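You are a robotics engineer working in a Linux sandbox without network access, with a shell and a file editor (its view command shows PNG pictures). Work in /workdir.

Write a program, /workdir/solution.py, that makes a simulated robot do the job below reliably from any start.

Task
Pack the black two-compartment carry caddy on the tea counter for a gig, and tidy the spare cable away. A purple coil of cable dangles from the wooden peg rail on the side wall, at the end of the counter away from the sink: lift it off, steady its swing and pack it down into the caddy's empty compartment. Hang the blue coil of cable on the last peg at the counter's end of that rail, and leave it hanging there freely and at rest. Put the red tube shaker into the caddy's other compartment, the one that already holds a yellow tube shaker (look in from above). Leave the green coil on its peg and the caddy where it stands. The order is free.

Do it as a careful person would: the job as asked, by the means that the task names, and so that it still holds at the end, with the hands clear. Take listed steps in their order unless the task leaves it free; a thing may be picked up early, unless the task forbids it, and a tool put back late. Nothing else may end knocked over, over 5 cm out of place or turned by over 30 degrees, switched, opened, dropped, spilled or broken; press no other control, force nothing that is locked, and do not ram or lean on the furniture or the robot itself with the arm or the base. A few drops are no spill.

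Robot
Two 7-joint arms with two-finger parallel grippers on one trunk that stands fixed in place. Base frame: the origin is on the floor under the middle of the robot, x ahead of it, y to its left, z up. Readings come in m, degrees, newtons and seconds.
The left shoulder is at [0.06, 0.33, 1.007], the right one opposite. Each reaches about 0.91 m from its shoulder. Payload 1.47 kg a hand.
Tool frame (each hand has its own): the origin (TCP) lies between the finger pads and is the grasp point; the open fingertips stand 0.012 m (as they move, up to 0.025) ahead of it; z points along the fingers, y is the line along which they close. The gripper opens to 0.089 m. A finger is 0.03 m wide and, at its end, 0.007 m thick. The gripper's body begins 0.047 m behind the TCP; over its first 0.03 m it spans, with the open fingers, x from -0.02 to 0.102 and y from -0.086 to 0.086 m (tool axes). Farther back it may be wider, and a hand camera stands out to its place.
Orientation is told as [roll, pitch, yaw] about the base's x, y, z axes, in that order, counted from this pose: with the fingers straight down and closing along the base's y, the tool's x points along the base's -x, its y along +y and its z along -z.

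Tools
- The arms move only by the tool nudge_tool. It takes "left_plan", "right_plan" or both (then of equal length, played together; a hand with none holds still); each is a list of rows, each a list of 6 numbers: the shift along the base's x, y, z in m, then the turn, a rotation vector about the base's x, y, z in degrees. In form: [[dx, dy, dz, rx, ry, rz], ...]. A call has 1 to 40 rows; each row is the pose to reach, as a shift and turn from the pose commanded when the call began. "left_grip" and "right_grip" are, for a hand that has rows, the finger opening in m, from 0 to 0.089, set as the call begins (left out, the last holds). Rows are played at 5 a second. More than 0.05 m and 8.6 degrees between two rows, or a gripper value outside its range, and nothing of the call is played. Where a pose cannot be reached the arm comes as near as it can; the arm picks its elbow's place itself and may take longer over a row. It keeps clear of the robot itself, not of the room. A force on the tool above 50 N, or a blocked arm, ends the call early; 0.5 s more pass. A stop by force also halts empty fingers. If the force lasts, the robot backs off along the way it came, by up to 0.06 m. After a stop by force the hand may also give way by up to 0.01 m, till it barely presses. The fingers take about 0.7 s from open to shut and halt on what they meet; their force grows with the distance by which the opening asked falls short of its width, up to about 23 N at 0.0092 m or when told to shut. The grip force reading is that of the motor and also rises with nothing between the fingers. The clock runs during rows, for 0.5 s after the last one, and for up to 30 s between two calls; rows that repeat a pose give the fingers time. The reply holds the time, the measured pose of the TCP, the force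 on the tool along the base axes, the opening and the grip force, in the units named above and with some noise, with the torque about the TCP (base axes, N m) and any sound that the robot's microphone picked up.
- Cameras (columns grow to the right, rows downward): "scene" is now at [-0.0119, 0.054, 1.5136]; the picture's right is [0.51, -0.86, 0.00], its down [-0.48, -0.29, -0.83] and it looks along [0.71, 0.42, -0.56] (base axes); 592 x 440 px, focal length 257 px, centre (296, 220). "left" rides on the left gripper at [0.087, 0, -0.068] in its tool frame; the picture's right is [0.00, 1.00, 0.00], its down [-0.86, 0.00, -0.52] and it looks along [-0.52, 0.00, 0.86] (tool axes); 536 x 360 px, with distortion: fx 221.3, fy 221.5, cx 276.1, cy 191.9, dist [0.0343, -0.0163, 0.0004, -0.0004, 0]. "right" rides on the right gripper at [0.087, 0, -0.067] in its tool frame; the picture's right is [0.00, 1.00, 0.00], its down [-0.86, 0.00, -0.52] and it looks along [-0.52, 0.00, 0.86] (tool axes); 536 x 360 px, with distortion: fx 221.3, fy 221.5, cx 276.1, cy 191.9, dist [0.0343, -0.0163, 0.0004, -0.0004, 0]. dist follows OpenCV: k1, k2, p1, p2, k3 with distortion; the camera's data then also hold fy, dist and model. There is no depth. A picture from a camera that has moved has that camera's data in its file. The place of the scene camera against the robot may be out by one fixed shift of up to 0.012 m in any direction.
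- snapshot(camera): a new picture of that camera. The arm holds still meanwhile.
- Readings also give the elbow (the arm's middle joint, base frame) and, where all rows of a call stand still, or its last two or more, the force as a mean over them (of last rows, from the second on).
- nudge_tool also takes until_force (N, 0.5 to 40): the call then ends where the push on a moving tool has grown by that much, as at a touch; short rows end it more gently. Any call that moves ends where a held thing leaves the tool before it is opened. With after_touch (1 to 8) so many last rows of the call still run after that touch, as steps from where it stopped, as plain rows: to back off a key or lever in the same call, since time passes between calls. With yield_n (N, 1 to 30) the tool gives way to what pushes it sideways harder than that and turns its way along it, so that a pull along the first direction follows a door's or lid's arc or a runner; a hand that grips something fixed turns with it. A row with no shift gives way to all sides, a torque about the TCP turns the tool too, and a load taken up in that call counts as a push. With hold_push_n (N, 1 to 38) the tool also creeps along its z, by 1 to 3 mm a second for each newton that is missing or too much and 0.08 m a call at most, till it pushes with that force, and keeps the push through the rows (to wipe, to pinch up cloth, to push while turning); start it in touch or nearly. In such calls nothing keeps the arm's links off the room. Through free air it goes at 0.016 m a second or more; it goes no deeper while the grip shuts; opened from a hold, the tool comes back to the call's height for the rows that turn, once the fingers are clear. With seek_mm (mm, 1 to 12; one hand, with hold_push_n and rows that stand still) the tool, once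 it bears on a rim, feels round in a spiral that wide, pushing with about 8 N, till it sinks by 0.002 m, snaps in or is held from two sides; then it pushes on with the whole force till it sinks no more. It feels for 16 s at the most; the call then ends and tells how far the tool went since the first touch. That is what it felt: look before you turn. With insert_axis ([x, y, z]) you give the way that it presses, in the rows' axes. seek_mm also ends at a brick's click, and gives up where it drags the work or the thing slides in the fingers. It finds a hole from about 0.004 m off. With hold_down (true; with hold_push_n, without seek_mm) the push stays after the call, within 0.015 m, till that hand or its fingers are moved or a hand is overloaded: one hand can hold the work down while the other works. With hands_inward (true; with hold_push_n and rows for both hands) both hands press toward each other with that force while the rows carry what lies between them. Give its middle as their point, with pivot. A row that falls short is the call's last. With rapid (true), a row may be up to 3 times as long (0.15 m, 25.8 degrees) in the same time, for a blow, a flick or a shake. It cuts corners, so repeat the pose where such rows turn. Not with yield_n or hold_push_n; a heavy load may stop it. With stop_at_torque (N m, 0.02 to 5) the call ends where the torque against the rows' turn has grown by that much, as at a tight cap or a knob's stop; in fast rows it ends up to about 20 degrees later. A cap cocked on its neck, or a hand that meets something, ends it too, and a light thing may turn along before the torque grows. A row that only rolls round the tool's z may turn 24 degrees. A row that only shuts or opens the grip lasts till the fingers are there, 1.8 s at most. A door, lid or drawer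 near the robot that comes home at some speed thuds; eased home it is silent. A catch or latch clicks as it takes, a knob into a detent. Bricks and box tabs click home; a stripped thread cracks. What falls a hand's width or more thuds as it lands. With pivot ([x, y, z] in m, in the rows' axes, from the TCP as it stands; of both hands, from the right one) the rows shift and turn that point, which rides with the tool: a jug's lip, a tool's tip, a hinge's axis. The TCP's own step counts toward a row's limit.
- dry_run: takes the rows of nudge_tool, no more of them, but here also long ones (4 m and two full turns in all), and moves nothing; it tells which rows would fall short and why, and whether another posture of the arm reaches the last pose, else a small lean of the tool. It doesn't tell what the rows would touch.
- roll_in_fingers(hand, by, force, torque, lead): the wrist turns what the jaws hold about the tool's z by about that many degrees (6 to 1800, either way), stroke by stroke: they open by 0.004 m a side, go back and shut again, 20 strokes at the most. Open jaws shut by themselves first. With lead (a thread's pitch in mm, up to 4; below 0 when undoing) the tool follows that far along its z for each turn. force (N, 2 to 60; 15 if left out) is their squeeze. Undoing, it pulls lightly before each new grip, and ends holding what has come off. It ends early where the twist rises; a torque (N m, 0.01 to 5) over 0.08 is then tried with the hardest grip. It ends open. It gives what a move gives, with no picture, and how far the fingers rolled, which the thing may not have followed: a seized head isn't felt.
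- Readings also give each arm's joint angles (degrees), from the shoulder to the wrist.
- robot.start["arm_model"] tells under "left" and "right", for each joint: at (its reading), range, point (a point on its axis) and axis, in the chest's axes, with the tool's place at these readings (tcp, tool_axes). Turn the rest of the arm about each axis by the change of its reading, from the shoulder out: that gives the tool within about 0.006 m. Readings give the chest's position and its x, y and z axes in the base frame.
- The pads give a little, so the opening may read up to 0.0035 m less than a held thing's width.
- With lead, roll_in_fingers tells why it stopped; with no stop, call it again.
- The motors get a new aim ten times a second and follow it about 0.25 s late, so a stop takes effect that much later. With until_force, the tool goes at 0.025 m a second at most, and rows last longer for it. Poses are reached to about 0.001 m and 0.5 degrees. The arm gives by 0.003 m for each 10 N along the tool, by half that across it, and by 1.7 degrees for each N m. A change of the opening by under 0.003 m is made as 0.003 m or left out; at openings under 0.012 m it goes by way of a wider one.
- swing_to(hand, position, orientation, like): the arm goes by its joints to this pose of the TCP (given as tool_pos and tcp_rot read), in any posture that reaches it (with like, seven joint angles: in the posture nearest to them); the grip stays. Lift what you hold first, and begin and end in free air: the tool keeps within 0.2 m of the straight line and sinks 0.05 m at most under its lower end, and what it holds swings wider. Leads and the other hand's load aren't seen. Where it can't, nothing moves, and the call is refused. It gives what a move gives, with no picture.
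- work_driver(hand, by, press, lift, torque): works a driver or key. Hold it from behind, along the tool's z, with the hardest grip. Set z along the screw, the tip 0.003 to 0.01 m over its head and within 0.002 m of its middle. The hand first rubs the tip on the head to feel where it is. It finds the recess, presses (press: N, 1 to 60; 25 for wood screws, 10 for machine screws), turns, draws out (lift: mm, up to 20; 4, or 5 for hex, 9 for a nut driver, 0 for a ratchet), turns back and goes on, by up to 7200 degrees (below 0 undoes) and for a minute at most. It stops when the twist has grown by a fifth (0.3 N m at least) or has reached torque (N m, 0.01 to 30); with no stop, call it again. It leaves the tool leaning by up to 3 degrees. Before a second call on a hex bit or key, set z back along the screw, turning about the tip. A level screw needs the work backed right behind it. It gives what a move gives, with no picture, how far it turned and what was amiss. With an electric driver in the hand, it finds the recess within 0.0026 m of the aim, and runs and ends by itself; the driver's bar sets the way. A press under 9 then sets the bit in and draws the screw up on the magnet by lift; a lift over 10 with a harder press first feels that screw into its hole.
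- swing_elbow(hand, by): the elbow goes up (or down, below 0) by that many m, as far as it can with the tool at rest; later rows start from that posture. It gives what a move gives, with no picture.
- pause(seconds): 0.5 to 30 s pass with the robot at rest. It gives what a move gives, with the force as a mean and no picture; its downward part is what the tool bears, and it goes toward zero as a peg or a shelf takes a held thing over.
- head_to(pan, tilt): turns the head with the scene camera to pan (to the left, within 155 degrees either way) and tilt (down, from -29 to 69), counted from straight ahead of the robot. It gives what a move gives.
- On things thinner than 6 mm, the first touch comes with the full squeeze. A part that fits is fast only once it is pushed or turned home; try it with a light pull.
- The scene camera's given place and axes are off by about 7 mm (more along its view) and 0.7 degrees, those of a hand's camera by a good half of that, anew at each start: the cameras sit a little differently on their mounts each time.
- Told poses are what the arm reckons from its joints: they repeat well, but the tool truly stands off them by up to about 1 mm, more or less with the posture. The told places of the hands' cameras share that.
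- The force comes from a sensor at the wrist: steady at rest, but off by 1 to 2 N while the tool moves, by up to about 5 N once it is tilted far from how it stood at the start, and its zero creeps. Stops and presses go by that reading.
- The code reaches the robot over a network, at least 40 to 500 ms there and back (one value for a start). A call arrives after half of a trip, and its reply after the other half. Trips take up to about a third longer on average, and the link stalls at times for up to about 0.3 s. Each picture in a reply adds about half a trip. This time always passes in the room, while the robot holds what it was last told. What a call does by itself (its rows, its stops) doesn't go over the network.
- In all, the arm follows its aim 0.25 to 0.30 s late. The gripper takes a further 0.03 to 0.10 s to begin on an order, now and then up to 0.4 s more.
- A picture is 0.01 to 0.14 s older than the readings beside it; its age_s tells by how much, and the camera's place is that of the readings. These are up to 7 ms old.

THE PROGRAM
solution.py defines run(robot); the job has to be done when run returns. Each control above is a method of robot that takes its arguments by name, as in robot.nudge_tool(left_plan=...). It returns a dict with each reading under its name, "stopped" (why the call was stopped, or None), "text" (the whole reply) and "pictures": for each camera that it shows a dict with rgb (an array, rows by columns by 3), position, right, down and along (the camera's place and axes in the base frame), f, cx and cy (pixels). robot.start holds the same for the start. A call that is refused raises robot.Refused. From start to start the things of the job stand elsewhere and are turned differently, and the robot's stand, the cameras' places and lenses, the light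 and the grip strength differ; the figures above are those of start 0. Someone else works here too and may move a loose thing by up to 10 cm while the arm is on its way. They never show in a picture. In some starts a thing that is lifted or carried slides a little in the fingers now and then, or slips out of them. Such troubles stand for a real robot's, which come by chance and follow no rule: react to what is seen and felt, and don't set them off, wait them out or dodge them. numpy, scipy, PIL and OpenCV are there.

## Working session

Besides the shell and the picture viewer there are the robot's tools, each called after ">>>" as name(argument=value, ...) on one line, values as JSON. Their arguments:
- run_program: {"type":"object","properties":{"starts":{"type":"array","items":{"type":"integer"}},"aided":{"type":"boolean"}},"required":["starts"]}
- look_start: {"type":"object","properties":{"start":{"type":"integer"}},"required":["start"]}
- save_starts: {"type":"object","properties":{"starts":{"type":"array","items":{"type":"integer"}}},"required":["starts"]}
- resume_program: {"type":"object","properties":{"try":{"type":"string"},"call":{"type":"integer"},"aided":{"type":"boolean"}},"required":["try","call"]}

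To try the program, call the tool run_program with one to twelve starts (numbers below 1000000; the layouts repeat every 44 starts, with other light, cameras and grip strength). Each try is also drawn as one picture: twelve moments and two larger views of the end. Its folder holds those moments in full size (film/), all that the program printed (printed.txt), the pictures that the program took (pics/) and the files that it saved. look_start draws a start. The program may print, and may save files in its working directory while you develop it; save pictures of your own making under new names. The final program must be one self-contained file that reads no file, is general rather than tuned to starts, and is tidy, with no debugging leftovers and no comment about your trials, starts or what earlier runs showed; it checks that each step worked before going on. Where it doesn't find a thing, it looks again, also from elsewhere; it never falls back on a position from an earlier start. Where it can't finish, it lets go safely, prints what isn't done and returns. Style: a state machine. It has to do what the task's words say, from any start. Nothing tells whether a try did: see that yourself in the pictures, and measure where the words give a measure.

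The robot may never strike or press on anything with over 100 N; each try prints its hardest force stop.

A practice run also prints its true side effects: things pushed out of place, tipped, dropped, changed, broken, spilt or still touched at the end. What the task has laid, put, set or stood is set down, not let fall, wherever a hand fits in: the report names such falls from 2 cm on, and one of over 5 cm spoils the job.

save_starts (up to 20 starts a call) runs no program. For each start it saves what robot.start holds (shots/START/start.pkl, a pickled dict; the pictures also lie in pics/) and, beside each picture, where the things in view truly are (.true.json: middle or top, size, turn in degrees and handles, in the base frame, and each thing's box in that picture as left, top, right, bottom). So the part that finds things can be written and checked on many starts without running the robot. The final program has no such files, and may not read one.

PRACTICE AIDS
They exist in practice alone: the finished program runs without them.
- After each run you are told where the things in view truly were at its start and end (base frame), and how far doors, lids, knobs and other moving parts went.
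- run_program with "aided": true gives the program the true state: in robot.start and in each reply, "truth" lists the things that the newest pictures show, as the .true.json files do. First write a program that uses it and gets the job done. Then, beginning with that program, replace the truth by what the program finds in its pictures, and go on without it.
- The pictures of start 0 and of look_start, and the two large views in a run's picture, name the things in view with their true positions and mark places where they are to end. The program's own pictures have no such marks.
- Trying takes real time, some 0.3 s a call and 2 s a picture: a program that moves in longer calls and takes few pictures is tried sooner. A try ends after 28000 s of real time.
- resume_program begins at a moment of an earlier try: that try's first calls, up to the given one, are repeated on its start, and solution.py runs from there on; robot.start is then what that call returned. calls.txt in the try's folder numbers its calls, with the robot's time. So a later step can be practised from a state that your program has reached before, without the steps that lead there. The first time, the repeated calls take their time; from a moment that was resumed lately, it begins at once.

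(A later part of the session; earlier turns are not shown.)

```bash
cd /workdir && cat dev/p1_kin.py dev/p2_plan.py
```

```text
from functools import partial

import cv2
import numpy as np
from scipy import ndimage, optimize
from scipy.spatial.transform import Rotation

X, Y, Z = np.eye(3)
TOOL_DOWN = np.diag([-1.0, 1.0, -1.0])


# ---------------------------------------------------------------- geometry

def unit(v):
    v = np.asarray(v, float)
    return v / np.maximum(np.linalg.norm(v, axis=-1, keepdims=True), 1e-12)


def turn(axis, degrees):
    """Rotation matrix (or a stack of them) about one axis."""
    x, y, z = unit(axis)
    k = np.array([[0, -z, y], [z, 0, -x], [-y, x, 0]])
    a = np.radians(np.asarray(degrees, float))[..., None, None]
    return np.eye(3) + np.sin(a) * k + (1 - np.cos(a)) * (k @ k)


def pose(position=(0, 0, 0), rotation=np.eye(3)):
    t = np.eye(4)
    t[:3, :3], t[:3, 3] = rotation, position
    return t


def frame(z, x):
    """Axes with the given z, and with x as near to the given one as can be."""
    z = unit(z)
    x = unit(np.asarray(x, float) - z * np.dot(x, z))
    return np.column_stack([x, np.cross(z, x), z])


def shifted(t, by):
    return pose(t[:3, 3] + by, t[:3, :3])


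def apply(t, points):
    return np.asarray(points, float) @ t[:3, :3].T + t[:3, 3]


def difference(a, b):
    """Shift and rotation vector (degrees) that lead from pose a to pose b."""
    return b[:3, 3] - a[:3, 3], Rotation.from_matrix(b[:3, :3] @ a[:3, :3].T).as_rotvec(degrees=True)


def varied(base, changes):
    """Poses that are shifted and turned (degrees) from a base pose, in its own axes."""
    out = np.tile(np.eye(4), (len(changes), 1, 1))
    out[:, :3, 3], out[:, :3, :3] = changes[:, :3], Rotation.from_rotvec(changes[:, 3:], degrees=True).as_matrix()
    return base @ out


def between(a, b, step, angle):
    """Poses on the straight way from a (left out) to b."""
    shift, spin = difference(a, b)
    n = int(max(1, np.ceil(np.linalg.norm(shift) / step), np.ceil(np.linalg.norm(spin) / angle)))
    return [pose(a[:3, 3] + shift * s, Rotation.from_rotvec(spin * s, degrees=True).as_matrix() @ a[:3, :3])
            for s in np.arange(1, n + 1) / n]


def wrap(degrees):
    return (degrees + 180.0) % 360.0 - 180.0


# -------------------------------------------------------------- kinematics

class Arm:
    """Forward and inverse kinematics of one arm, from the robot's own arm model."""

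    def __init__(self, name, model, chest):
        self.name = name
        self.limits = np.array(model["range"], float)
        points, axes = np.array(model["point"], float), unit(model["axis"])
        tool = pose(model["tcp"], Rotation.from_matrix(np.array(model["tool_axes"]).T).as_matrix())
        for i, reading in enumerate(model["at"]):
            r = turn(axes[i], -reading)
            back = pose(points[i] - r @ points[i], r)
            points[i + 1:], axes[i + 1:] = apply(back, points[i + 1:]), axes[i + 1:] @ r.T
            tool = back @ tool
        self.mount = chest @ pose(points[1])
        self.axes = np.round(axes)
        self.points = (points - points[1]) * [1, 0, 1]
        self.tool = pose((tool[:3, 3] - points[1]) * [1, 0, 1], tool[:3, :3])
        self.side = self.axes[0, 2]

    @property
    def shoulder(self):
        return self.mount[:3, 3]

    def links(self, q):
        """Poses of the seven links and of the tool, for a stack of postures."""
        q = np.atleast_2d(q)
        out = np.empty((len(q), 8, 4, 4))
        t = self.mount
        step = np.tile(np.eye(4), (len(q), 1, 1))
        for i in range(7):
            r = turn(self.axes[i], q[:, i])
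            step[:, :3, :3], step[:, :3, 3] = r, self.points[i] - r @ self.points[i]
            t = out[:, i] = t @ step
        out[:, 7] = t @ self.tool
        return out

    def tool_at(self, q):
        return self.links(q)[0, 7]

    def elbow(self, links):
        return links[:, 3, :3, :3] @ self.points[3] + links[:, 3, :3, 3]

    def jacobian(self, links):
        axes = np.einsum("nkij,kj->nki", links[:, :7, :3, :3], self.axes)
        points = np.einsum("nkij,kj->nki", links[:, :7, :3, :3], self.points) + links[:, :7, :3, 3]
        arms = links[:, 7:, :3, 3] - points
        return np.concatenate([np.cross(axes, arms), axes], axis=2).transpose(0, 2, 1)

    def slack(self, q):
        """Degrees that are left to the nearest joint limit."""
        return np.minimum(q - self.limits[:, 0], self.limits[:, 1] - q).min(axis=-1)

    def lameness(self, q):
        """Degrees to the nearest posture in which some small move of the tool takes a large one of the joints."""
        shoulder, wrist = (np.hypot(q[:, bend], 0.5 * (np.abs(q[:, roll]) - 90)) for bend, roll in ((1, 2), (5, 4)))
        return np.minimum(np.minimum(shoulder, wrist), np.hypot(q[:, 1], q[:, 5]))

    def reserve(self, targets, elbow):
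        """How much farther than these tool poses the arm reaches with its elbow at this angle."""
        span = np.linalg.norm(self.points[3] + turn(self.axes[3], elbow) @ (self.points[5] - self.points[3]))
        wrist = (self.points[5] - self.tool[:3, 3]) @ self.tool[:3, :3]
        shoulder = np.einsum("...ji,...j->...i", targets[..., :3, :3], self.shoulder - targets[..., :3, 3])
        return span - np.hypot(np.linalg.norm(shoulder[..., :2], axis=-1) - np.linalg.norm(wrist[:2]), shoulder[..., 2] - wrist[2])

    def postures(self, targets, spacing=8.0):
        """All postures for a stack of tool poses, the last joint being sampled; and whose they are."""
        targets = np.linalg.inv(self.mount) @ np.reshape(targets, (-1, 4, 4))
        rolls = np.arange(-168.0, 169.0, spacing)
        owner, q7 = np.repeat(np.arange(len(targets)), len(rolls)), np.tile(rolls, len(targets))
        r6 = targets[owner, :3, :3] @ self.tool[:3, :3].T @ turn(self.axes[6], -q7)
        wrist = targets[owner, :3, 3] + r6 @ (self.points[5] - self.tool[:3, 3])
        upper, fore = self.points[3], self.points[5] - self.points[3]
        span = np.linalg.norm(wrist, axis=1)
        a, b = upper @ fore, upper @ np.cross(self.axes[3], fore)
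        cosine = (span ** 2 - upper @ upper - fore @ fore) / (2 * np.hypot(a, b))
        ok = np.abs(cosine) < 1
        owner, q7, r6, wrist, cosine = owner[ok], q7[ok], r6[ok], wrist[ok], cosine[ok]
        found = []
        for bend in (1, -1):
            q4 = np.degrees(np.arctan2(b, a) + bend * np.arccos(cosine)) % 360
            r4 = turn(self.axes[3], q4)
            u0, u = unit(upper + r4 @ fore), unit(wrist)
            v0, axis5, axis6 = np.cross(Y, u0), r4 @ self.axes[4], r6 @ self.axes[5]
            along = np.sum(axis6 * u, axis=1)
            across = axis6 - along[:, None] * u
            lean = -np.sum(axis5 * u0, axis=1) * along / (np.sum(axis5 * v0, axis=1) * np.linalg.norm(across, axis=1) + 1e-12)
            for swivel in (1, -1):
                sine = swivel * np.sqrt(np.maximum(1 - lean ** 2, 0))
                v = lean[:, None] * unit(across) + sine[:, None] * np.cross(u, unit(across))
                r3 = np.stack([u, v, np.cross(u, v)], axis=2) @ np.stack([u0, v0, np.cross(u0, v0)], axis=1)
                r56 = (r3 @ r4).transpose(0, 2, 1) @ r6
                q5 = np.degrees(np.arctan2(-r56[:, 0, 1], r56[:, 1, 1])) * self.axes[4, 2]
                q6 = np.degrees(np.arctan2(-r56[:, 2, 0], r56[:, 2, 2])) * self.axes[5, 1]
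                for s in (1, -1):
                    q1 = np.degrees(np.arctan2(s * r3[:, 1, 2], s * r3[:, 0, 2])) * self.axes[0, 2]
                    q2 = np.degrees(s * np.arccos(np.clip(r3[:, 2, 2], -1, 1))) * self.axes[1, 1]
                    q3 = np.degrees(np.arctan2(s * r3[:, 2, 1], -s * r3[:, 2, 0])) * self.axes[2, 2]
                    q = np.column_stack([q1, q2, q3, q4, q5, q6, q7])
                    ok = (np.abs(lean) < 1) & (self.slack(q) > 6)
                    found.append((q[ok], owner[ok]))
        return np.concatenate([f[0] for f in found]), np.concatenate([f[1] for f in found])

    def follow(self, q, targets, tries=5):
        """The postures nearest to q that reach the target poses, and what is missing (m)."""
        q = np.array(np.atleast_2d(q), float)
        targets = np.broadcast_to(targets, (len(q), 4, 4))
        for attempt in range(tries + 1):
            links = self.links(q)
            spin = Rotation.from_matrix(targets[:, :3, :3] @ links[:, 7, :3, :3].transpose(0, 2, 1)).as_rotvec()
            error = np.hstack([targets[:, :3, 3] - links[:, 7, :3, 3], 0.3 * spin])
            missing = np.linalg.norm(error, axis=1)
            if attempt == tries or missing.max() < 2e-4:
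                return q, missing
            j = self.jacobian(links) * np.array([1, 1, 1, 0.3, 0.3, 0.3])[:, None]
            jt = j.transpose(0, 2, 1)
            q += np.clip(np.degrees(jt @ np.linalg.solve(j @ jt + 1e-4 * np.eye(6), error[..., None]))[..., 0], -12, 12)


# --------------------------------------------------------------- clearance

# Balls that wrap the right arm (link, x, y, z, radius) with all joints at zero; the left one mirrors it.
ARM_BALLS = np.array([
    [0, 0, 0, -0.2, 0.06], [0, 0, 0, -0.1, 0.06], [0, 0, 0, 0, 0.06],
    [1, 0, 0.082, 0, 0.055], [1, 0, 0.082, 0.06, 0.05], [1, 0, 0.078, 0.115, 0.05], [1, 0, 0, 0.115, 0.056],
    [2, 0.005, 0, 0.18, 0.05], [2, 0.03, 0, 0.24, 0.048], [2, 0.0525, 0, 0.293, 0.05],
    [3, 0.0525, -0.08, 0.293, 0.05], [3, 0.015, -0.085, 0.335, 0.045], [3, -0.025, -0.075, 0.38, 0.048],
    [3, -0.025, 0, 0.38, 0.052], [3, -0.025, 0, 0.44, 0.046],
    [4, -0.025, 0, 0.49, 0.044], [4, -0.025, -0.045, 0.53, 0.04], [4, -0.025, -0.07, 0.58, 0.036],
    [4, -0.025, -0.065, 0.6355, 0.042],
    [5, -0.025, 0, 0.6355, 0.043], [5, -0.095, 0, 0.635, 0.048], [5, -0.1, 0, 0.69, 0.044]])
MAX_OPENING = 0.089
STRETCHED = 33.0            # the elbow's angle below which the arm is too near to straight
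ARM_ROOM = 0.015            # least distance from the arm's links to anything, on the way
ARM_SQUEEZE = 0.005         # the same where the fingers work, if there is no better way
ARM_COMFORT = 0.05
HAND_ROOM = 0.018           # least distance from the hand and its load to anything, on the way


def fingertip(opening):
    """How far the fingertips stand ahead of the grasp point."""
    return 0.012 + 0.013 * (1 - (opening / MAX_OPENING) ** 2)


def hand_balls(opening, tips=True):
    """Balls (x, y, z, radius) that wrap the gripper and its camera, in the tool's frame."""
    tip, half = fingertip(opening), opening / 2
    balls = [[0, 0, -0.16, 0.04], [0.087, 0, -0.078, 0.022], [0.055, 0, -0.1, 0.014],
             [-0.036, 0, -0.097, 0.024], [0, 0, -0.067, 0.021]]
    for s in (1, -1):
        balls += [[0, s * 0.044, -0.16, 0.014], [0, s * 0.017, -0.125, 0.036], [0, s * 0.024, -0.095, 0.029],
                  [0, s * 0.032, -0.067, 0.021], [0, s * (half + 0.029), tip - 0.074, 0.015],
                  [0, s * (half + 0.014), tip - 0.052, 0.015]]
        balls += [[x, s * (half + 0.004), tip - back, 0.007]
                  for x in (-0.009, 0.009) for back in ((0.006, 0.02, 0.034) if tips else (0.034,))]
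    return np.array(balls)


def carried(tools, balls):
    """Centres of balls that ride on a stack of poses."""
    return balls[:, :3] @ tools[:, :3, :3].transpose(0, 2, 1) + tools[:, None, :3, 3]


def box(place, low, high, rounding=0.0):
    """An obstacle: the box between two corners in the frame place, with rounded upright edges."""
    low, high = np.array(low, float), np.array(high, float)
    return place @ pose((low + high) / 2), (high - low) / 2, rounding


class Obstacles:
    """Boxes and balls to keep clear of; all of them count as smaller by the leeway."""

    def __init__(self, boxes, balls=(), leeway=0.0):
        self.boxes, self.leeway = boxes, leeway
        self.balls = np.array(balls, np.float32).reshape(-1, 4)

    def gap(self, centres, radii, enough=0.08):
        """Least free distance of each set of balls; centres is sets x balls x 3."""
        if not len(centres):
            return np.zeros(0)
        points = np.ascontiguousarray(centres.reshape(-1, 3).T, np.float32)
        low, high = points.min(axis=1), points.max(axis=1)
        reach = enough + radii.max()
        distance = np.full(points.shape[1], reach, np.float32)
        for place, half, rounding in self.boxes:
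            extent = np.abs(place[:3, :3]) @ half + reach
            if (place[:3, 3] - extent > high).any() or (place[:3, 3] + extent < low).any():
                continue
            inward = place[:3, :3].T
            d = np.abs(inward.astype(np.float32) @ points - (inward @ place[:3, 3:]).astype(np.float32))
            d -= (half - [rounding, rounding, 0]).astype(np.float32)[:, None]
            a, b = np.maximum(d[0], 0), np.maximum(d[1], 0)
            side = np.sqrt(a * a + b * b) + np.minimum(np.maximum(d[0], d[1]), 0) - np.float32(rounding)
            a, b = np.maximum(side, 0), np.maximum(d[2], 0)
            np.minimum(distance, np.sqrt(a * a + b * b) + np.minimum(np.maximum(side, d[2]), 0), out=distance)
        for ball in self.balls:
            if (ball[:3] - ball[3] - reach < high).all() and (ball[:3] + ball[3] + reach > low).all():
                d = points - ball[:3, None]
                np.minimum(distance, np.sqrt(d[0] * d[0] + d[1] * d[1] + d[2] * d[2]) - ball[3], out=distance)
        return np.minimum((distance.reshape(len(centres), -1) - radii).min(axis=1) + self.leeway, enough)

    def gap_along(self, ways, balls):
        """Least free distance of balls that ride along each way (a stack of equally many poses)."""
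        if not len(ways):
            return np.zeros(0)
        tools = np.concatenate([ways[:, :1]] + [blend(ways[:, i], ways[:, i + 1], 0.015, 6)
                                                for i in range(ways.shape[1] - 1)], axis=1)
        return self.gap(carried(tools.reshape(-1, 4, 4), balls), balls[:, 3]).reshape(len(ways), -1).min(axis=1)


def blend(starts, ends, step, angle):
    """Equally many poses on each of the straight ways from starts (left out) to ends."""
    shift = ends[:, :3, 3] - starts[:, :3, 3]
    spin = Rotation.from_matrix(ends[:, :3, :3] @ starts[:, :3, :3].transpose(0, 2, 1)).as_rotvec()
    n = int(np.ceil(max(np.linalg.norm(shift, axis=1).max() / step,
                        np.degrees(np.linalg.norm(spin, axis=1).max()) / angle, 1)))
    share = (np.arange(1, n + 1) / n)[None, :, None]
    out = np.tile(np.eye(4), (len(starts), n, 1, 1))
    turns = Rotation.from_rotvec((spin[:, None] * share).reshape(-1, 3)).as_matrix().reshape(len(starts), n, 3, 3)
    out[:, :, :3, :3] = turns @ starts[:, None, :3, :3]
    out[:, :, :3, 3] = starts[:, None, :3, 3] + shift[:, None] * share
    return out


def arm_centres(arm, links):
    own = links[:, ARM_BALLS[:, 0].astype(int)]
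    return np.einsum("nkij,kj->nki", own[..., :3, :3], ARM_BALLS[:, 1:4] * [1, arm.side, 1]) + own[..., :3, 3]


# ---------------------------------------------------------------- planning

class Choices:
    """The cheapest of some ways, from parts of ways and their costs.

    A way is a short row of tool poses that begins in free air, leads to where the fingers work (pose number work),
    and leaves again. The sequel holds postures that the arm has to get to afterwards.
    """

    def __init__(self, parts, work=0, most=120):
        ways, costs = (np.concatenate(column) for column in zip(*parts))
        best = np.argsort(costs)[:min(most, np.isfinite(costs).sum())]
        self.ways, self.costs, self.work, self.sequel = ways[best], costs[best], work, ()

    def cost(self, which, q, ease):
        """What these ways cost when they are begun in these postures."""
        onward = np.linalg.norm(q[:, None] - self.sequel, axis=2).min(axis=1) / 120 if len(self.sequel) else 0
        return self.costs[which] + discomfort(ease) + onward


class Planner:
    """Finds moves of one arm that keep clear of the room.

    The robot follows a straight move of the tool with the least motion of its joints, and it can swing
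    its elbow up or down in between. Both are played through here before they are asked for.
    """

    def __init__(self, arm, obstacles, hand, thorough=False):
        self.arm, self.obstacles, self.hand, self.thorough = arm, obstacles, hand, thorough
        self.random = np.random.default_rng(0)

    def scatter(self, poses, costs, spread, copies):
        """Poses and their costs; for a thorough search also copies that are off by up to the spread, in their own axes."""
        which = np.repeat(np.arange(len(poses)), copies * self.thorough)
        changes = np.random.default_rng(0).uniform(-1, 1, (len(which), 6))
        costs = np.broadcast_to(costs, len(poses))
        return (np.concatenate([poses, varied(poses[which], changes * spread)]),
                np.concatenate([costs, costs[which] + np.mean(changes ** 2, axis=1)]))

    def gaps(self, ways, balls):
        """Least free distance of balls that ride along each way; below zero also where the way is out of reach."""
        gap = np.where(self.arm.reserve(ways, STRETCHED).min(axis=1) > 0.002, 1.0, -1.0)
        for part in [ways[:, i:i + 1] for i in range(ways.shape[1])] + [ways] * (ways.shape[1] > 1):
            gap[gap > 0] = np.minimum(gap[gap > 0], self.obstacles.gap_along(part[gap > 0], balls))
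        return gap

    def ease(self, links, q):
        """How freely the arm stands, in m: the least of its distances and of its joints' reserves."""
        centres, radii = arm_centres(self.arm, links), ARM_BALLS[:, 4]
        ease = np.minimum(self.obstacles.gap(centres[:, 3:], radii[3:]), 0.003 * (self.arm.slack(q) - 3))
        ease = np.minimum(ease, np.minimum(ARM_ROOM + 0.002 * (q[:, 3] - STRETCHED), 0.004 * self.arm.lameness(q)))
        coarse = self.hand[self.hand[:, 3] > 0.01]
        outer = np.concatenate([centres[:, 17:], carried(links[:, 7], coarse)], axis=1)
        reach = radii[:10, None] + np.concatenate([radii[17:], coarse[:, 3]])
        own = (np.linalg.norm(centres[:, :10, None] - outer[:, None], axis=3) - reach).min(axis=(1, 2))
        fore = (np.linalg.norm(centres[:, 13:18, None] - outer[:, None, 5:], axis=3)
                - radii[13:18, None] - coarse[:, 3]).min(axis=(1, 2))
        return np.minimum(ease, np.minimum(own - 0.012, fore))

    def glide(self, q, ends, with_hand):
        """Plays straight moves through: the postures at their ends, the arm's ease and the hand's gap."""
        tools = blend(self.arm.links(q)[:, 7], ends, 0.03, 6)
        trail, lost = [], np.zeros(len(q), bool)
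        for i in range(tools.shape[1]):
            after, missing = self.arm.follow(q, tools[:, i], 2)
            lost |= (missing > 0.002) | (np.abs(after - q).max(axis=1) > 16)
            q = after
            trail.append(q)
        ease, gap = np.full(len(q), -1.0), np.full(len(q), 1.0)
        trail = np.stack(trail, axis=1)
        lost |= (self.arm.slack(trail).min(axis=1) < 6) | (trail[:, :, 3].min(axis=1) < STRETCHED - 3)
        if not lost.all():
            trail = trail[~lost].reshape(-1, 7)
            links = self.arm.links(trail)
            ease[~lost] = self.ease(links, trail).reshape(-1, tools.shape[1]).min(axis=1)
            if with_hand:
                gaps = self.obstacles.gap(carried(links[:, 7], self.hand), self.hand[:, 3])
                gap[~lost] = gaps.reshape(-1, tools.shape[1]).min(axis=1)
        return q, ease, gap

    def swivel(self, q, wanted):
        """Plays a swing of the elbow towards the wanted postures through: postures, rise and ease."""
        first, links = q, self.arm.links(q)
        tools, heights = links[:, 7], self.arm.elbow(links)[:, 2]
        ease, going, sense = np.full(len(q), 1.0), np.ones(len(q), bool), None
        for _ in range(16):
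            free = np.linalg.svd(self.arm.jacobian(links))[2][:, -1]
            due = np.sum(free * (wanted - q), axis=1)
            after = self.arm.follow(q + 6 * np.sign(due)[:, None] * free, tools, 1)[0]
            next_links = self.arm.links(after)
            rise = self.arm.elbow(next_links)[:, 2] - self.arm.elbow(links)[:, 2]
            sense = np.sign(rise) if sense is None else sense
            going &= (np.abs(due) > 5) & (rise * sense > 0.002) & (self.arm.slack(after) > 8)
            if not going.any():
                break
            q = np.where(going[:, None], after, q)
            links = np.where(going[:, None, None, None], next_links, links)
            ease[going] = np.minimum(ease[going], self.ease(links[going], q[going]))
        rise = self.arm.elbow(links)[:, 2] - heights
        worth = np.abs(rise) > 0.012
        return np.where(worth[:, None], q, first), np.where(worth, rise, 0), np.where(worth, ease, 1.0)

    def through(self, q, ways):
        """The arm's ease along each way, begun in posture q at its first pose."""
        ease = self.ease(self.arm.links(q), q)
        for i in range(1, ways.shape[1]):
            q, part, _ = self.glide(q, ways[:, i], False)
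            ease = np.minimum(ease, part)
        return ease

    def entries(self, choices, most=60):
        """Postures from which the arm can run through the ways: postures, whose they are, and their costs."""
        ways = choices.ways
        q, owner = self.arm.postures(ways[:, 0])
        keep = q[:, 3] > STRETCHED
        q, owner = q[keep], owner[keep]
        for i in range(1, ways.shape[1]):
            keep = np.isin(owner, self.arm.postures(ways[:, i], 12.0)[1])
            q, owner = q[keep], owner[keep]
        if len(q):
            ease = self.ease(self.arm.links(q), q)
            rank = choices.cost(owner, q, ease) + 0.5 * self.random.random(len(q))
            keep = [i for i in np.argsort(rank) if ease[i] > ARM_ROOM][:most]
            q, owner = q[keep], owner[keep]
        if not len(q):
            return q, owner, np.zeros(0)
        ease = self.through(q, ways[owner])
        keep = ease > ARM_SQUEEZE
        return q[keep], owner[keep], choices.cost(owner, q, ease)[keep]

    def price(self, choices, most=60):
        """The cost of the best way that the arm can take at all."""
        return min(self.entries(choices, most)[2], default=np.inf) if len(choices.costs) else np.inf

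    def step_over(self, q0, choices):
        """A route of one short step, if some way begins close by and is nearly as good as any."""
        here, ways = self.arm.tool_at(q0), choices.ways
        apart = np.array([np.linalg.norm(shift) + np.linalg.norm(spin) / 300
                          for shift, spin in (difference(here, way[0]) for way in ways)])
        near = np.flatnonzero(apart < 0.09)
        if not len(near):
            return None
        q, ease, gap = self.glide(np.tile(q0, (len(near), 1)), ways[near, 0], True)
        ease = np.minimum(ease, self.through(q, ways[near]))
        cost = np.where((ease > 0.8 * ARM_SQUEEZE) & (gap > 0.005), choices.cost(near, q, ease) + 8 * apart[near], np.inf)
        which = near[np.argmin(cost)]
        return ([ways[which, 0]], which) if cost.min() < min(self.price(choices), 20) + 1.2 else None

    def route(self, q0, choices, rounds=9, width=70):
        """Steps that lead from posture q0 to the start of one of the ways, and which way that is."""
        short = self.step_over(q0, choices)
        if short:
            return short
        goals, owner, price = self.entries(choices, 500)
        if not len(goals):
            return None
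        need_ease, need_gap = self.needs(q0, 1, 0.002)
        price = price + np.linalg.norm(goals - q0, axis=1) / 200
        best = None
        for attempt in range(rounds):
            pick = np.argmin(price - self.random.gumbel(0, 0.15 + 0.08 * attempt, (width, len(goals))), axis=1)
            found = self.shoot(q0, goals[pick], choices, owner[pick], 1 + (attempt + 1) // 3 + attempt // 5,
                               0.5 + 0.2 * attempt, need_ease, need_gap)
            best = min(found + [best] * bool(best), key=lambda route: route[0], default=None)
            if best and (best[0] < price.min() + 0.5 + 0.25 * attempt or attempt >= 5):
                break
        return best and best[1:]

    def needs(self, q, share, leeway):
        """The ease and the gap that a move from this posture has to keep: the usual ones, or nearly what it has now."""
        links = self.arm.links(q)
        gap = self.obstacles.gap(carried(links[:, 7], self.hand), self.hand[:, 3])[0]
        return min(share * ARM_ROOM, self.ease(links, q[None])[0] - leeway), min(share * HAND_ROOM, gap - leeway)

    def shoot(self, q0, goals, choices, which, stops, spread, need_ease, need_gap):
        """Plays random routes to the goals through; gives (cost, steps, which way) for those that keep clear."""
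        n, ways = len(goals), choices.ways[which]
        q, here = np.tile(q0, (n, 1)), self.arm.tool_at(q0)
        alive, cost = np.arange(n), np.zeros(n)
        least, least_gap, steps = np.full(n, 1.0), np.full(n, 1.0), [[] for _ in range(n)]
        scale = spread * self.random.random((n, 1))
        for leg in range(stops + 2):
            share = min(leg / (stops + 1) + (0.3 if leg == 0 else 0), 1)
            wanted = q0 + (goals[alive] - q0) * share + self.random.normal(0, 25, q.shape) * scale[alive] * (share < 1)
            if leg:
                ends = ways[alive, 0]
                if leg <= stops:
                    ends = self.arm.links(wanted)[:, 7]
                    line = here[:3, 3] + (ways[alive, 0, :3, 3] - here[:3, 3]) * share
                    mix = self.random.random((len(q), 1)) ** 2
                    ends[:, :3, 3] = (line + mix * (ends[:, :3, 3] - line)
                                      + scale[alive] * self.random.normal(0.04 * Z, 0.1, line.shape))
                shift = np.linalg.norm(ends[:, :3, 3] - self.arm.links(q)[:, 7, :3, 3], axis=1)
                after, ease, gap = self.glide(q, ends, True)
                cost[alive] += shift + np.linalg.norm(after - q, axis=1) / 400
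                least[alive], least_gap[alive] = np.minimum(least[alive], ease), np.minimum(least_gap[alive], gap)
                for i, end in zip(alive, ends):
                    steps[i].append(end)
                keep = (ease > need_ease) & (gap > need_gap)
                q, alive, wanted = after[keep], alive[keep], wanted[keep]
                if not len(q):
                    return []
            swung, rise, ease = self.swivel(q, np.where(self.random.random((len(q), 1)) < 0.6, wanted, q))
            use = (rise != 0) & (ease > need_ease)
            q = np.where(use[:, None], swung, q)
            cost[alive] += 0.12 * use
            least[alive] = np.minimum(least[alive], np.where(use, ease, 1.0))
            for i, by in zip(alive[use], rise[use]):
                steps[i].append(float(by))
        ease = self.through(q, ways[alive])
        cost[alive] += choices.cost(which[alive], q, ease) + 0.7 * discomfort(least[alive]) + 0.5 * discomfort(least_gap[alive])
        return [(cost[i], steps[i], which[i]) for i in alive[ease > ARM_SQUEEZE]]

    def escape(self, q0):
        """The end of a short straight move that takes the hand out of a tight place, or None."""
        here, count = self.arm.tool_at(q0), 160
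        spins = Rotation.from_rotvec(self.random.normal(0, 8, (count, 3)) * self.random.random((count, 1)), degrees=True)
        shifts = 0.08 * unit(unit(Z - here[:3, 2]) + self.random.normal(0, 0.6, (count, 3)))
        ends = np.array([pose(here[:3, 3] + shift, spin @ here[:3, :3]) for shift, spin in zip(shifts, spins.as_matrix())])
        _, ease, gap = self.glide(np.tile(q0, (count, 1)), ends, True)
        need_ease, need_gap = self.needs(q0, 1, 0.003)
        room = self.obstacles.gap(carried(ends, self.hand), self.hand[:, 3]) + gap + np.minimum(ease, 0.03)
        ok = (ease > need_ease) & (gap > need_gap)
        return ends[np.argmax(np.where(ok, room, -1))] if ok.any() else None

    def holds(self, q, steps, way):
        """Whether the tool steps of a route, up to the next swing of the elbow, keep clear from posture q."""
        (need_ease, need_gap), q = self.needs(q, 0.7, 0.004), q[None]
        for step in steps:
            if isinstance(step, float):
                return True
            q, ease, gap = self.glide(q, step[None], True)
            if ease[0] < need_ease or gap[0] < need_gap:
                return False
        return self.through(q, way[None])[0] > 0.6 * ARM_SQUEEZE


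def discomfort(distance):
    return 1.5 * (1 - np.clip(distance / ARM_COMFORT, 0, 1)) ** 2 + 2 * (1 - np.clip(distance / ARM_ROOM, 0, 1))
```

```bash
cd /workdir && cat dev/p3_world.py dev/p5_body.py
```

```text
# ------------------------------------------------------ shapes of the things

# The room's frame lies on the floor under the last peg: x towards the counter's back, y towards the side wall.
COUNTER_TOP, COUNTER_THICK, COUNTER_FRONT, COUNTER_Y = 0.91, 0.038, 0.108, (-1.9, 0.059)
SINK_X, SINK_Y = (0.198, 0.7), (-1.334, -0.8)
BACK_WALL, SIDE_WALL, TILES_TOP = 0.74, 0.074, 1.315
RAIL_FACE, RAIL_X, RAIL_Z = 0.055, (-0.588, 0.128), (1.3, 1.425)
PEG_PITCH, PEG_RADIUS = 0.23, 0.01
PEG_ROOT, PEG_TIP = np.array([0, RAIL_FACE, 1.365]), np.array([0, -0.048, 1.383])
HUNG_HEIGHT = 1.3          # of the middle of a coil on a peg
SHELF_FRONT, SHELF_LOW = 0.55, 1.395

COILS = ("purple", "blue")
COIL_RADIUS, COIL_HALF_WIDTH, COIL_HALF_THICK = 0.086, 0.009, 0.011
COIL_MIDDLE = 0.083         # radius of the strands' middle line, without the plugs
SHAKER_RADIUS, SHAKER_HALF, SHAKER_CAP = 0.0235, 0.06, 0.003

# The caddy's frame lies on the counter under its middle: y along the divider, x towards the yellow shaker.
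CADDY_RIM, CADDY_FOOT = np.array([0.13, 0.18]), np.array([0.114, 0.164])
CADDY_HEIGHT, CADDY_FLOOR, CADDY_CORNER = 0.118, 0.004, 0.03
DIVIDER_HEIGHT, DIVIDER_FLAT = 0.21, 0.11

# The coffee machine's frame lies on the counter under its middle, and the kettle's under its axis.
KETTLE_PROFILE = ((0.072, 0.025), (0.062, 0.195))
MACHINE_BLOCKS = np.array([[[-0.07, -0.068, 0], [0.165, 0.068, 0.132]], [[-0.151, -0.068, 0.132], [0.165, 0.068, 0.225]]])


def machine_boxes(machine):
    """Body, head, drip tray, spout and pod lever."""
    return ([box(machine, *corners, 0.012) for corners in MACHINE_BLOCKS]
            + [box(machine, [-0.165, -0.062, 0], [0, 0.062, 0.045], 0.01), box(machine, [-0.135, -0.025, 0.1], [0, 0.025, 0.14]),
               box(machine, [-0.14, -0.07, 0.215], [0, 0.07, 0.245], 0.02)])


def kettle_boxes(kettle):
    """Base, lower and upper body, handle and spout, and the switch."""
    return ([box(kettle, [-r, -r, 0], [r, r, top], r) for r, top in ((0.09, 0.025), (0.079, 0.1), (0.072, 0.235))]
            + [box(kettle, [-0.016, -0.142, 0.03], [0.016, 0.09, 0.21]), box(kettle, [-0.11, -0.065, 0], [-0.06, -0.03, 0.048])])


def furniture(room, counter):
    """The walls, the shelves and what stands by the sink, the rail with the green coil; and the counter, if asked."""
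    boxes = [box(room, [-2, SIDE_WALL, 0], [1, 0.3, 2.5]),
             box(room, [BACK_WALL, -2.5, 0], [1, 0.3, 2.5]),
             box(room, [COUNTER_FRONT - 0.02, COUNTER_Y[0], 0], [BACK_WALL, SIDE_WALL, COUNTER_TOP - 0.06]),
             box(room, [SHELF_FRONT, COUNTER_Y[0], SHELF_LOW - 0.02], [BACK_WALL, SIDE_WALL, 2.2]),
             box(room, [0.53, COUNTER_Y[0], COUNTER_TOP], [BACK_WALL, SIDE_WALL, COUNTER_TOP + 0.12]),
             box(room, [0.35, COUNTER_Y[0], COUNTER_TOP], [BACK_WALL, -0.9, COUNTER_TOP + 0.4]),
             box(room, [0.28, SIDE_WALL - 0.025, 1.41], [0.55, SIDE_WALL, 1.8]),
             box(room, [RAIL_X[0], RAIL_FACE, RAIL_Z[0]], [RAIL_X[1], SIDE_WALL, RAIL_Z[1]]),
             box(room @ pose([-2 * PEG_PITCH, 0, 0]), [-0.105, 0.02, 1.19], [0.105, SIDE_WALL, 1.41])]
    for k in range(3):
        place = room @ pose(PEG_ROOT - k * PEG_PITCH * X, frame(PEG_TIP - PEG_ROOT, X))
        boxes.append(box(place, [-PEG_RADIUS, -PEG_RADIUS, 0], [PEG_RADIUS, PEG_RADIUS, 0.103], PEG_RADIUS))
    return boxes + [box(room, [COUNTER_FRONT, COUNTER_Y[0], 0], [BACK_WALL, SIDE_WALL, COUNTER_TOP])] * counter


def trunk(chest):
    return [box(chest, [-0.18, -0.47, -0.33], [0.19, 0.47, -0.265]),
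            box(chest, [-0.125, -0.035, -0.3], [-0.055, 0.035, 0.5], 0.035),
            box(chest, [-0.17, -0.1, 0.42], [0.03, 0.1, 0.6], 0.1)]


def caddy_boxes(caddy):
    boxes = [box(caddy, [-0.004, -CADDY_RIM[1], 0], [0.004, CADDY_RIM[1], CADDY_HEIGHT]),
             box(caddy, [-0.005, -DIVIDER_FLAT, 0], [0.005, DIVIDER_FLAT, DIVIDER_HEIGHT])]
    for s in (1, -1):
        for out, along, k in ((s * X, Y, 0), (s * Y, X, 1)):
            rise = (CADDY_RIM[k] - CADDY_FOOT[k]) * out + CADDY_HEIGHT * Z
            wall = caddy @ pose((CADDY_FOOT[k] - 0.003) * out, frame(rise, along))
            half = CADDY_RIM[1 - k] - 0.008
            boxes.append(box(wall, [-half, -0.003, 0], [half, 0.003, np.linalg.norm(rise)]))
        slope = s * (DIVIDER_FLAT - CADDY_RIM[1]) * Y + (DIVIDER_HEIGHT - CADDY_HEIGHT) * Z
        edge = caddy @ pose(s * CADDY_RIM[1] * Y + CADDY_HEIGHT * Z, frame(slope, s * X))
        boxes.append(box(edge, [-0.005, -0.06, 0], [0.005, 0, np.linalg.norm(slope)]))
    return boxes


def shaker_boxes(shaker):
    size = np.array([SHAKER_RADIUS, SHAKER_RADIUS, SHAKER_HALF])
    return [box(shaker, -size, size, SHAKER_RADIUS)]


def thing_balls(name, place):
    if name in COILS:
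        return np.column_stack([apply(place, turn(Z, np.arange(0, 360, 15)) @ (COIL_RADIUS * X)), np.full(24, 0.014)])
    return np.column_stack([apply(place, np.outer(np.linspace(-1, 1, 5) * (SHAKER_HALF - 0.018), Z)), np.full(5, SHAKER_RADIUS)])


def underside(name, place):
    """How high the lowest point of a thing is."""
    upright = abs(place[2, 2])
    tilted = np.sqrt(max(1 - upright ** 2, 0))
    return place[2, 3] - (COIL_RADIUS * tilted + COIL_HALF_THICK if name in COILS else SHAKER_HALF * upright + SHAKER_RADIUS * tilted)


def leaning(foot, top, along):
    """A coil that stands in the caddy's empty compartment, its foot and its top so far from the divider."""
    up = np.array([foot - top, 0, np.sqrt((2 * COIL_RADIUS) ** 2 - (foot - top) ** 2)])
    return pose(np.array([-foot, along, CADDY_FLOOR + COIL_HALF_THICK]) + up / 2, frame(np.cross(Y, up), up))


# ------------------------------------------------------- grasps and landings

# A grasp is the tool's pose in the frame of a thing. Coils and shakers are round, so any spin about their z will do.
COIL_OPENING, SHAKER_OPENING = 0.052, 0.068
COIL_RELEASE, SHAKER_RELEASE = 0.044, 0.056
COIL_SEATED = 0.0238        # the widest pinch in which the strands lie flat between the pads
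SPINS = np.arange(0.0, 360.0, 15.0)
FACES = (np.eye(4), pose(rotation=turn(X, 180)))


def coil_grasp(tilt, flip, lead):
    """One finger inside the coil and one outside; the tips pass its middle plane by lead."""
    z = turn(X, -tilt) @ Z
    corner = fingertip(0.024) * z[2] + 0.015 * abs(z[1])
    return pose(COIL_RADIUS * X + (lead - corner) * Z, frame(z, flip * np.cross(X, z)))


def shaker_grasp(tilt, flip, depth, short):
    """The fingers on both sides of the shaker, so far under its top, and so far short of its axis."""
    z = turn(Y, -tilt) @ -Z
    return pose((SHAKER_HALF - depth) * Z - short * z, frame(z, flip * np.cross(Y, z)))


def spun(things, grasp, angles=SPINS):
    spins = np.array([pose(rotation=r) @ grasp for r in turn(Z, angles)])
    return (np.reshape(things, (-1, 1, 4, 4)) @ spins).reshape(-1, 4, 4)


def moved(tools, by=(0, 0, 0), back=0.0):
    out = tools.copy()
    out[:, :3, 3] += np.asarray(by) - back * tools[:, :3, 2]
    return out


def tightness(gap, least, wanted=0.02):
    """What a free distance costs: nothing from wanted on, and endlessly much under the least."""
    return np.where(gap > least, 2.5 * (1 - np.clip(gap / wanted, 0, 1)) ** 2, np.inf)


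def unhooking(planner, room, coil, grasp):
    """Ways to take a hanging coil: in along the fingers, up off the peg, and out past its tip."""
    tools, out = spun(coil, grasp), -room[:3, 1]
    clear = (apply(room, PEG_TIP) - coil[:3, 3]) @ out + 0.05
    ways = np.stack([moved(tools, back=0.09), tools, moved(tools, 0.03 * Z + 0.012 * out),
                     moved(tools, 0.055 * Z + clear * out)], axis=1)
    gap = planner.gaps(ways, hand_balls(COIL_OPENING, tips=False))
    tips = planner.gaps(ways[:, :2], hand_balls(COIL_OPENING))
    height = (tools[:, 2, 3] - coil[2, 3]) / COIL_RADIUS
    costs = tightness(gap, 0.006) + tightness(tips, 0, 0.012) + 0.5 * np.maximum(-height - 0.3, 0)
    return Choices([(ways, np.where(height < 0.8, costs, np.inf))], 1)


def lifting(planner, name, thing, grasp):
    """Ways to take a thing up from where it stands or lies; the counter's top isn't among the obstacles.

    A hand that comes at a slant to a lying shaker stays a little higher, so that its lower finger clears the counter.
    """
    coil = name in COILS
    tools = spun([thing @ face for face in FACES], grasp, SPINS if coil else np.arange(0, 360, 7.5))
    tools, extra = planner.scatter(tools, 0, (0.006, 0.004, 0.005, 0, 7, 0), 0 if coil else 20)
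    hand, load = hand_balls(COIL_OPENING if coil else SHAKER_OPENING), thing_balls(name, np.linalg.inv(grasp))
    sunk = np.maximum(COUNTER_TOP - 0.001 - (carried(tools, hand)[:, :, 2] - hand[:, 3]).min(axis=1), 0)
    spare = 0.001 if coil else 0.012 - np.linalg.norm(grasp[:2, 3])
    use = (sunk < spare) & (tools[:, 2, 2] < 0.2)
    tools, extra = moved(tools[use], np.outer(sunk[use], Z)), (extra + 60 * sunk)[use]
    level, along, parts = tools[:, :3, 2] * [1, 1, 0], planner.obstacles.gap_along, []
    for start, end in ((moved(tools, 0.015 * Z, back=0.08), moved(tools, 0.07 * Z - 0.03 * level)),
                       (moved(tools, 0.06 * Z, back=0.04), moved(tools, 0.07 * Z - 0.03 * level)),
                       (moved(tools, 0.1 * Z), moved(tools, 0.14 * Z - 0.03 * level)),
                       (moved(tools, 0.012 * Z, back=0.1), moved(tools, 0.025 * Z, back=0.1))):
        ways = np.stack([start, moved(tools, back=0.035), tools, moved(tools, 0.015 * Z), end], axis=1)
        gap = planner.gaps(ways, hand)
        ways, costs, gap = ways[gap > 0], extra[gap > 0] + 0.05 * len(parts), gap[gap > 0]
        gap = np.minimum(gap, along(ways[:, :1], hand) - HAND_ROOM + 0.002)
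        free = along(ways[:, 3:], load) - np.minimum(along(ways[:, 2:3], load), 0.015)
        parts.append((ways, costs + tightness(gap, 0.003, 0.025) + tightness(free + 0.02, 0.012)))
    return Choices(parts, 2, 60)


def hanging(planner, room, grasp):
    """Ways to hang a held coil: over the peg's tip, down onto the peg, and back along the fingers."""
    seat = PEG_ROOT + 0.33 * (PEG_TIP - PEG_ROOT)
    coil = room @ pose([*seat[:2], HUNG_HEIGHT], frame(Y, Z))
    tools, out = spun(coil, grasp), -room[:3, 1]
    ways = np.stack([moved(tools, 0.055 * Z + 0.12 * out), moved(tools, 0.03 * Z), tools, moved(tools, back=0.09)], axis=1)
    height = (tools[:, 2, 3] - coil[2, 3]) / COIL_RADIUS
    costs = tightness(planner.gaps(ways, hand_balls(COIL_OPENING)), 0.006) + 0.5 * np.maximum(-height, 0)
    return Choices([(ways, np.where(height < 0.8, costs, np.inf))], 2)


def packing(planner, caddy, grasp):
    """Ways to stand a held coil in the empty compartment, best leaning towards the divider as it will rest.

    The place a little above the floor is for where the hand doesn't fit in any deeper.
    """
    leans = ((0.083, 0.04, 0, 0), (0.078, 0.055, 0, 0.2), (0.04, 0.075, 0, 0.8), (0.034, 0.115, 0, 1),
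             (0.05, 0.133, 0, 1.2), (0.06, 0.142, 0.012, 1.8))
    coils, costs = zip(*[(caddy @ shifted(leaning(foot, top, along), short * Z) @ face, cost + 4 * abs(along))
                         for foot, top, short, cost in leans for along in (0, 0.022, -0.022, 0.044, -0.044) for face in FACES])
    coils, costs = planner.scatter(np.array(coils), costs, (0.003, 0.012, 0.01, 12, 6, 7.5), 15)
    ring = thing_balls("purple", np.eye(4))
    fits = planner.obstacles.gap(carried(coils, ring), ring[:, 3]) > -0.004
    tools, costs = spun(coils[fits], grasp), np.repeat(costs[fits], len(SPINS))
    low = 1 - (tools - tools @ np.linalg.inv(grasp))[:, 2, 3] / COIL_RADIUS
    tools, costs = tools[low < 0.88], (costs + 0.5 * low)[low < 0.88]
    ways = np.stack([moved(tools, 0.15 * Z), moved(tools, 0.03 * Z), tools, moved(tools, 0.01 * Z, back=0.08)], axis=1)
    return Choices([(ways, costs + tightness(planner.gaps(ways, hand_balls(COIL_RELEASE)), 0.005))], 2)


def stowing(planner, places, costs, grasp):
    """Ways to stand a held shaker at one of the places in the caddy.

    An upright hand doesn't reach far when it is high, so the shaker may come in leaning towards the shoulder.
    """
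    hand, load = hand_balls(SHAKER_RELEASE), thing_balls("red", np.linalg.inv(grasp))
    places, costs = planner.scatter(places, costs, (0.01, 0.01, 0, 9, 9, 7.5), 5)
    tools, costs = spun(places, grasp), np.repeat(costs, len(SPINS))
    low = np.stack([moved(tools, 0.03 * Z), tools], axis=1)
    gap = planner.gaps(low, hand)
    gap[gap > 0] = np.minimum(gap[gap > 0], planner.gaps(low[gap > 0, :1], load) + 0.005)
    first = Choices([(np.arange(len(tools)), costs + tightness(gap, 0.004))], most=40 + 80 * planner.thorough).ways
    tools, costs, parts = tools[first], costs[first], []
    middles = (tools @ np.linalg.inv(grasp))[:, :3, 3]
    axes = np.cross(Z, unit((planner.arm.shoulder - middles) * [1, 1, 0]))
    for lean, swing in ((0, 0), (12, 0), (22, 0), (18, 40), (18, -40)):
        above = []
        for rise, share in ((COUNTER_TOP + CADDY_HEIGHT + SHAKER_HALF + 0.028 - middles[:, 2], 1), (np.full(len(tools), 0.08), 0.4)):
            tilt = Rotation.from_rotvec(share * lean * axes @ turn(Z, swing), degrees=True).as_matrix().reshape(-1, 3, 3)
            above.append(np.array([pose(middle + up * Z, r) @ pose(-middle) @ tool
                                   for middle, up, r, tool in zip(middles, rise, tilt, tools)]).reshape(-1, 4, 4))
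        way_in = [*above, moved(tools, 0.03 * Z)]
        ways = np.stack([*way_in, tools, *way_in[::-1]], axis=1)
        gap = np.minimum(planner.gaps(ways[:, :4], hand), planner.gaps(ways[:, :3], load) + 0.005)
        parts.append((ways, costs + 0.008 * lean + tightness(gap, 0.004)))
    return Choices(parts, 3)


def setting(planner, name, places, costs, grasp):
    """Ways to set a held thing down at one of the places on the counter."""
    hand = hand_balls(COIL_RELEASE if name in COILS else SHAKER_RELEASE)
    tools, costs = spun([place @ face for place in places for face in FACES], grasp), np.repeat(costs, len(FACES) * len(SPINS))
    clear = (carried(tools, hand)[:, :, 2] - hand[:, 3]).min(axis=1) > COUNTER_TOP - 0.006
    ways = np.stack([moved(tools, 0.07 * Z), moved(tools, 0.025 * Z), tools, moved(tools, 0.055 * Z, back=0.03)], axis=1)
    use = clear & (tools[:, 2, 2] < 0.2)
    return Choices([(ways[use], costs[use] + tightness(planner.gaps(ways[use], hand), 0.005))], 2)


def vantages(planner, camera, target, towards, across, distance):
    """Poses from which a hand's camera sees the target from about the given direction and distance."""
    random, count = np.random.default_rng(3), 400
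    directions = unit(unit(towards) + random.normal(0, 0.25, (count, 3)))
    distances = distance * random.uniform(0.85, 1.2, count)
    rolls = random.choice([0, 180], count) + random.normal(0, 25, count)
    tools = np.array([pose(target + d * far, frame(-d, across) @ turn(Z, roll) @ turn(X, -10)) @ np.linalg.inv(camera)
                      for d, far, roll in zip(directions, distances, rolls)])[:, None]
    costs = 8 * (1 - directions @ unit(towards)) + np.abs(distances / distance - 1) + np.sin(np.radians(rolls)) ** 2
    return Choices([(tools, costs + tightness(planner.gaps(tools, hand_balls(MAX_OPENING)), 0.03, 0.05))])


def parkings(planner, zone):
    """Poses for an idle hand: near its own shoulder, in free air, and far from where the work is."""
    random, count = np.random.default_rng(4), 300
    places = planner.arm.shoulder + random.uniform([0.1, -0.25, 0.05], [0.4, 0.25, 0.35], (count, 3))
    spins = Rotation.from_rotvec(random.normal(0, [15, 25, 30], (count, 3)), degrees=True).as_matrix()
    tools = np.array([pose(place, spin @ TOOL_DOWN) for place, spin in zip(places, spins)])[:, None]
    hand = hand_balls(MAX_OPENING)
    away = zone.gap(carried(tools[:, 0], hand), hand[:, 3], 0.2)
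    return Choices([(tools, tightness(planner.gaps(tools, hand), 0.03, 0.05) + tightness(away, -1, 0.2))])


# ------------------------------------------------------------------ moving

HANDS = ("left", "right")


class Stuck(Exception):
    """A step didn't work; the text tells what was seen or felt."""


class Body:
    """The robot's latest readings, and its simple moves."""

    def __init__(self, robot):
        self.robot, self.readings = robot, robot.start
        self.chest = pose(robot.start["chest position"], np.array(robot.start["chest axes"]).T)
        self.arms = {hand: Arm(hand, robot.start["arm_model"][hand], self.chest) for hand in HANDS}
        self.gains = {camera: white_balance(picture["rgb"]) for camera, picture in robot.start["pictures"].items()}
        self.cameras = {}
        for hand in HANDS:
            picture = robot.start["pictures"][hand]
            camera = pose(picture["position"], np.array([picture["right"], picture["down"], picture["along"]]).T)
            self.cameras[hand] = np.linalg.inv(self.tool(hand)) @ camera

    def call(self, control, **arguments):
        try:
            self.readings = getattr(self.robot, control)(**arguments)
        except self.robot.Refused as refusal:
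            raise Stuck(f"{control} was refused: {refusal}")
        return self.readings["stopped"]

    def tool(self, hand):
        rotation = Rotation.from_euler("xyz", self.readings[hand + "_tcp_rot"], degrees=True).as_matrix()
        return pose(self.readings[hand + "_tool_pos"], rotation @ TOOL_DOWN)

    def joints(self, hand):
        return np.array(self.readings[hand + "_joint angles"], float)

    def opening(self, hand):
        return float(np.clip(self.readings[hand + "_opening"], 0, MAX_OPENING))

    def force(self, hand):
        return np.array(self.readings[hand + "_ft_force"], float)

    def balls(self, hand, arm_margin, hand_margin):
        arm, shape = self.arms[hand], hand_balls(self.opening(hand))
        centres = np.concatenate([arm_centres(arm, arm.links(self.joints(hand)))[0], apply(self.tool(hand), shape[:, :3])])
        return np.column_stack([centres, np.concatenate([ARM_BALLS[:, 4] + arm_margin, shape[:, 3] + hand_margin])])

    def view(self, camera, picture=None):
        picture = picture or self.robot.snapshot(camera=camera)["pictures"][camera]
        return View(camera, picture, self.gains[camera], np.concatenate([self.balls(hand, 0.012, 0.004) for hand in HANDS]))

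    def face(self, point):
        """Turns the head to a point."""
        x, y, z = point - np.array(self.robot.start["pictures"]["scene"]["position"]) * Z
        self.call("head_to", pan=float(np.clip(np.degrees(np.arctan2(y, x)), -150, 150)),
                  tilt=float(np.clip(np.degrees(np.arctan2(-z, np.hypot(x, y))), -25, 65)))

    def move(self, hand, target, step=0.025, **options):
        """A straight move that starts and ends softly; gives why it was stopped, if it was."""
        shift, spin = difference(self.tool(hand), target)
        length = max(np.linalg.norm(shift) / step, np.linalg.norm(spin) / min(200 * step, 5.5))
        if length > 36:
            halfway = between(self.tool(hand), target, np.linalg.norm(shift) / 1.5 + 1e-6, np.linalg.norm(spin) / 1.5 + 1e-6)[0]
            return self.move(hand, halfway, step, **options) or self.move(hand, target, step, **options)
        count = int(np.ceil(length)) + 2
        speeds = np.minimum(np.minimum(np.arange(count), np.arange(count)[::-1]) + 1, 3)
        rows = np.outer(np.cumsum(speeds) / speeds.sum(), np.concatenate([shift, spin]))
        return self.call("nudge_tool", **{hand + "_plan": rows.tolist()}, **options)

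    def grip(self, hand, opening):
        self.call("nudge_tool", **{hand + "_plan": [[0.0] * 6] * 4, hand + "_grip": float(opening)})

    def travel(self, hand, choices, obstacles, load=()):
        """Takes the hand to the start of one of the ways; gives that way up to where the fingers work, and the rest."""
        shape = np.concatenate([hand_balls(self.opening(hand)), np.reshape(load, (-1, 4))])
        planner, escapes = Planner(self.arms[hand], obstacles, shape), 0
        if not np.isfinite(planner.price(choices, 500)):
            raise Stuck(f"the {hand} arm can't work there")
        for _ in range(8):
            steps, which = planner.route(self.joints(hand), choices) or (None, None)
            if steps is None:
                out, escapes = planner.escape(self.joints(hand)), escapes + 1
                if out is None or escapes > 2 or self.move(hand, out, until_force=10):
                    raise Stuck(f"the {hand} arm has no free way there")
                continue
            while steps:
                step = steps.pop(0)
                if isinstance(step, float):
                    stopped = self.call("swing_elbow", hand=hand, by=step + 0.003 * float(np.sign(step)))
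                else:
                    stopped = self.move(hand, step)
                if stopped:
                    raise Stuck(stopped)
                if not planner.holds(self.joints(hand), steps, choices.ways[which]):
                    break
            else:
                return np.split(choices.ways[which], [choices.work + 1])
        raise Stuck(f"the {hand} arm doesn't take the postures that were planned")
```

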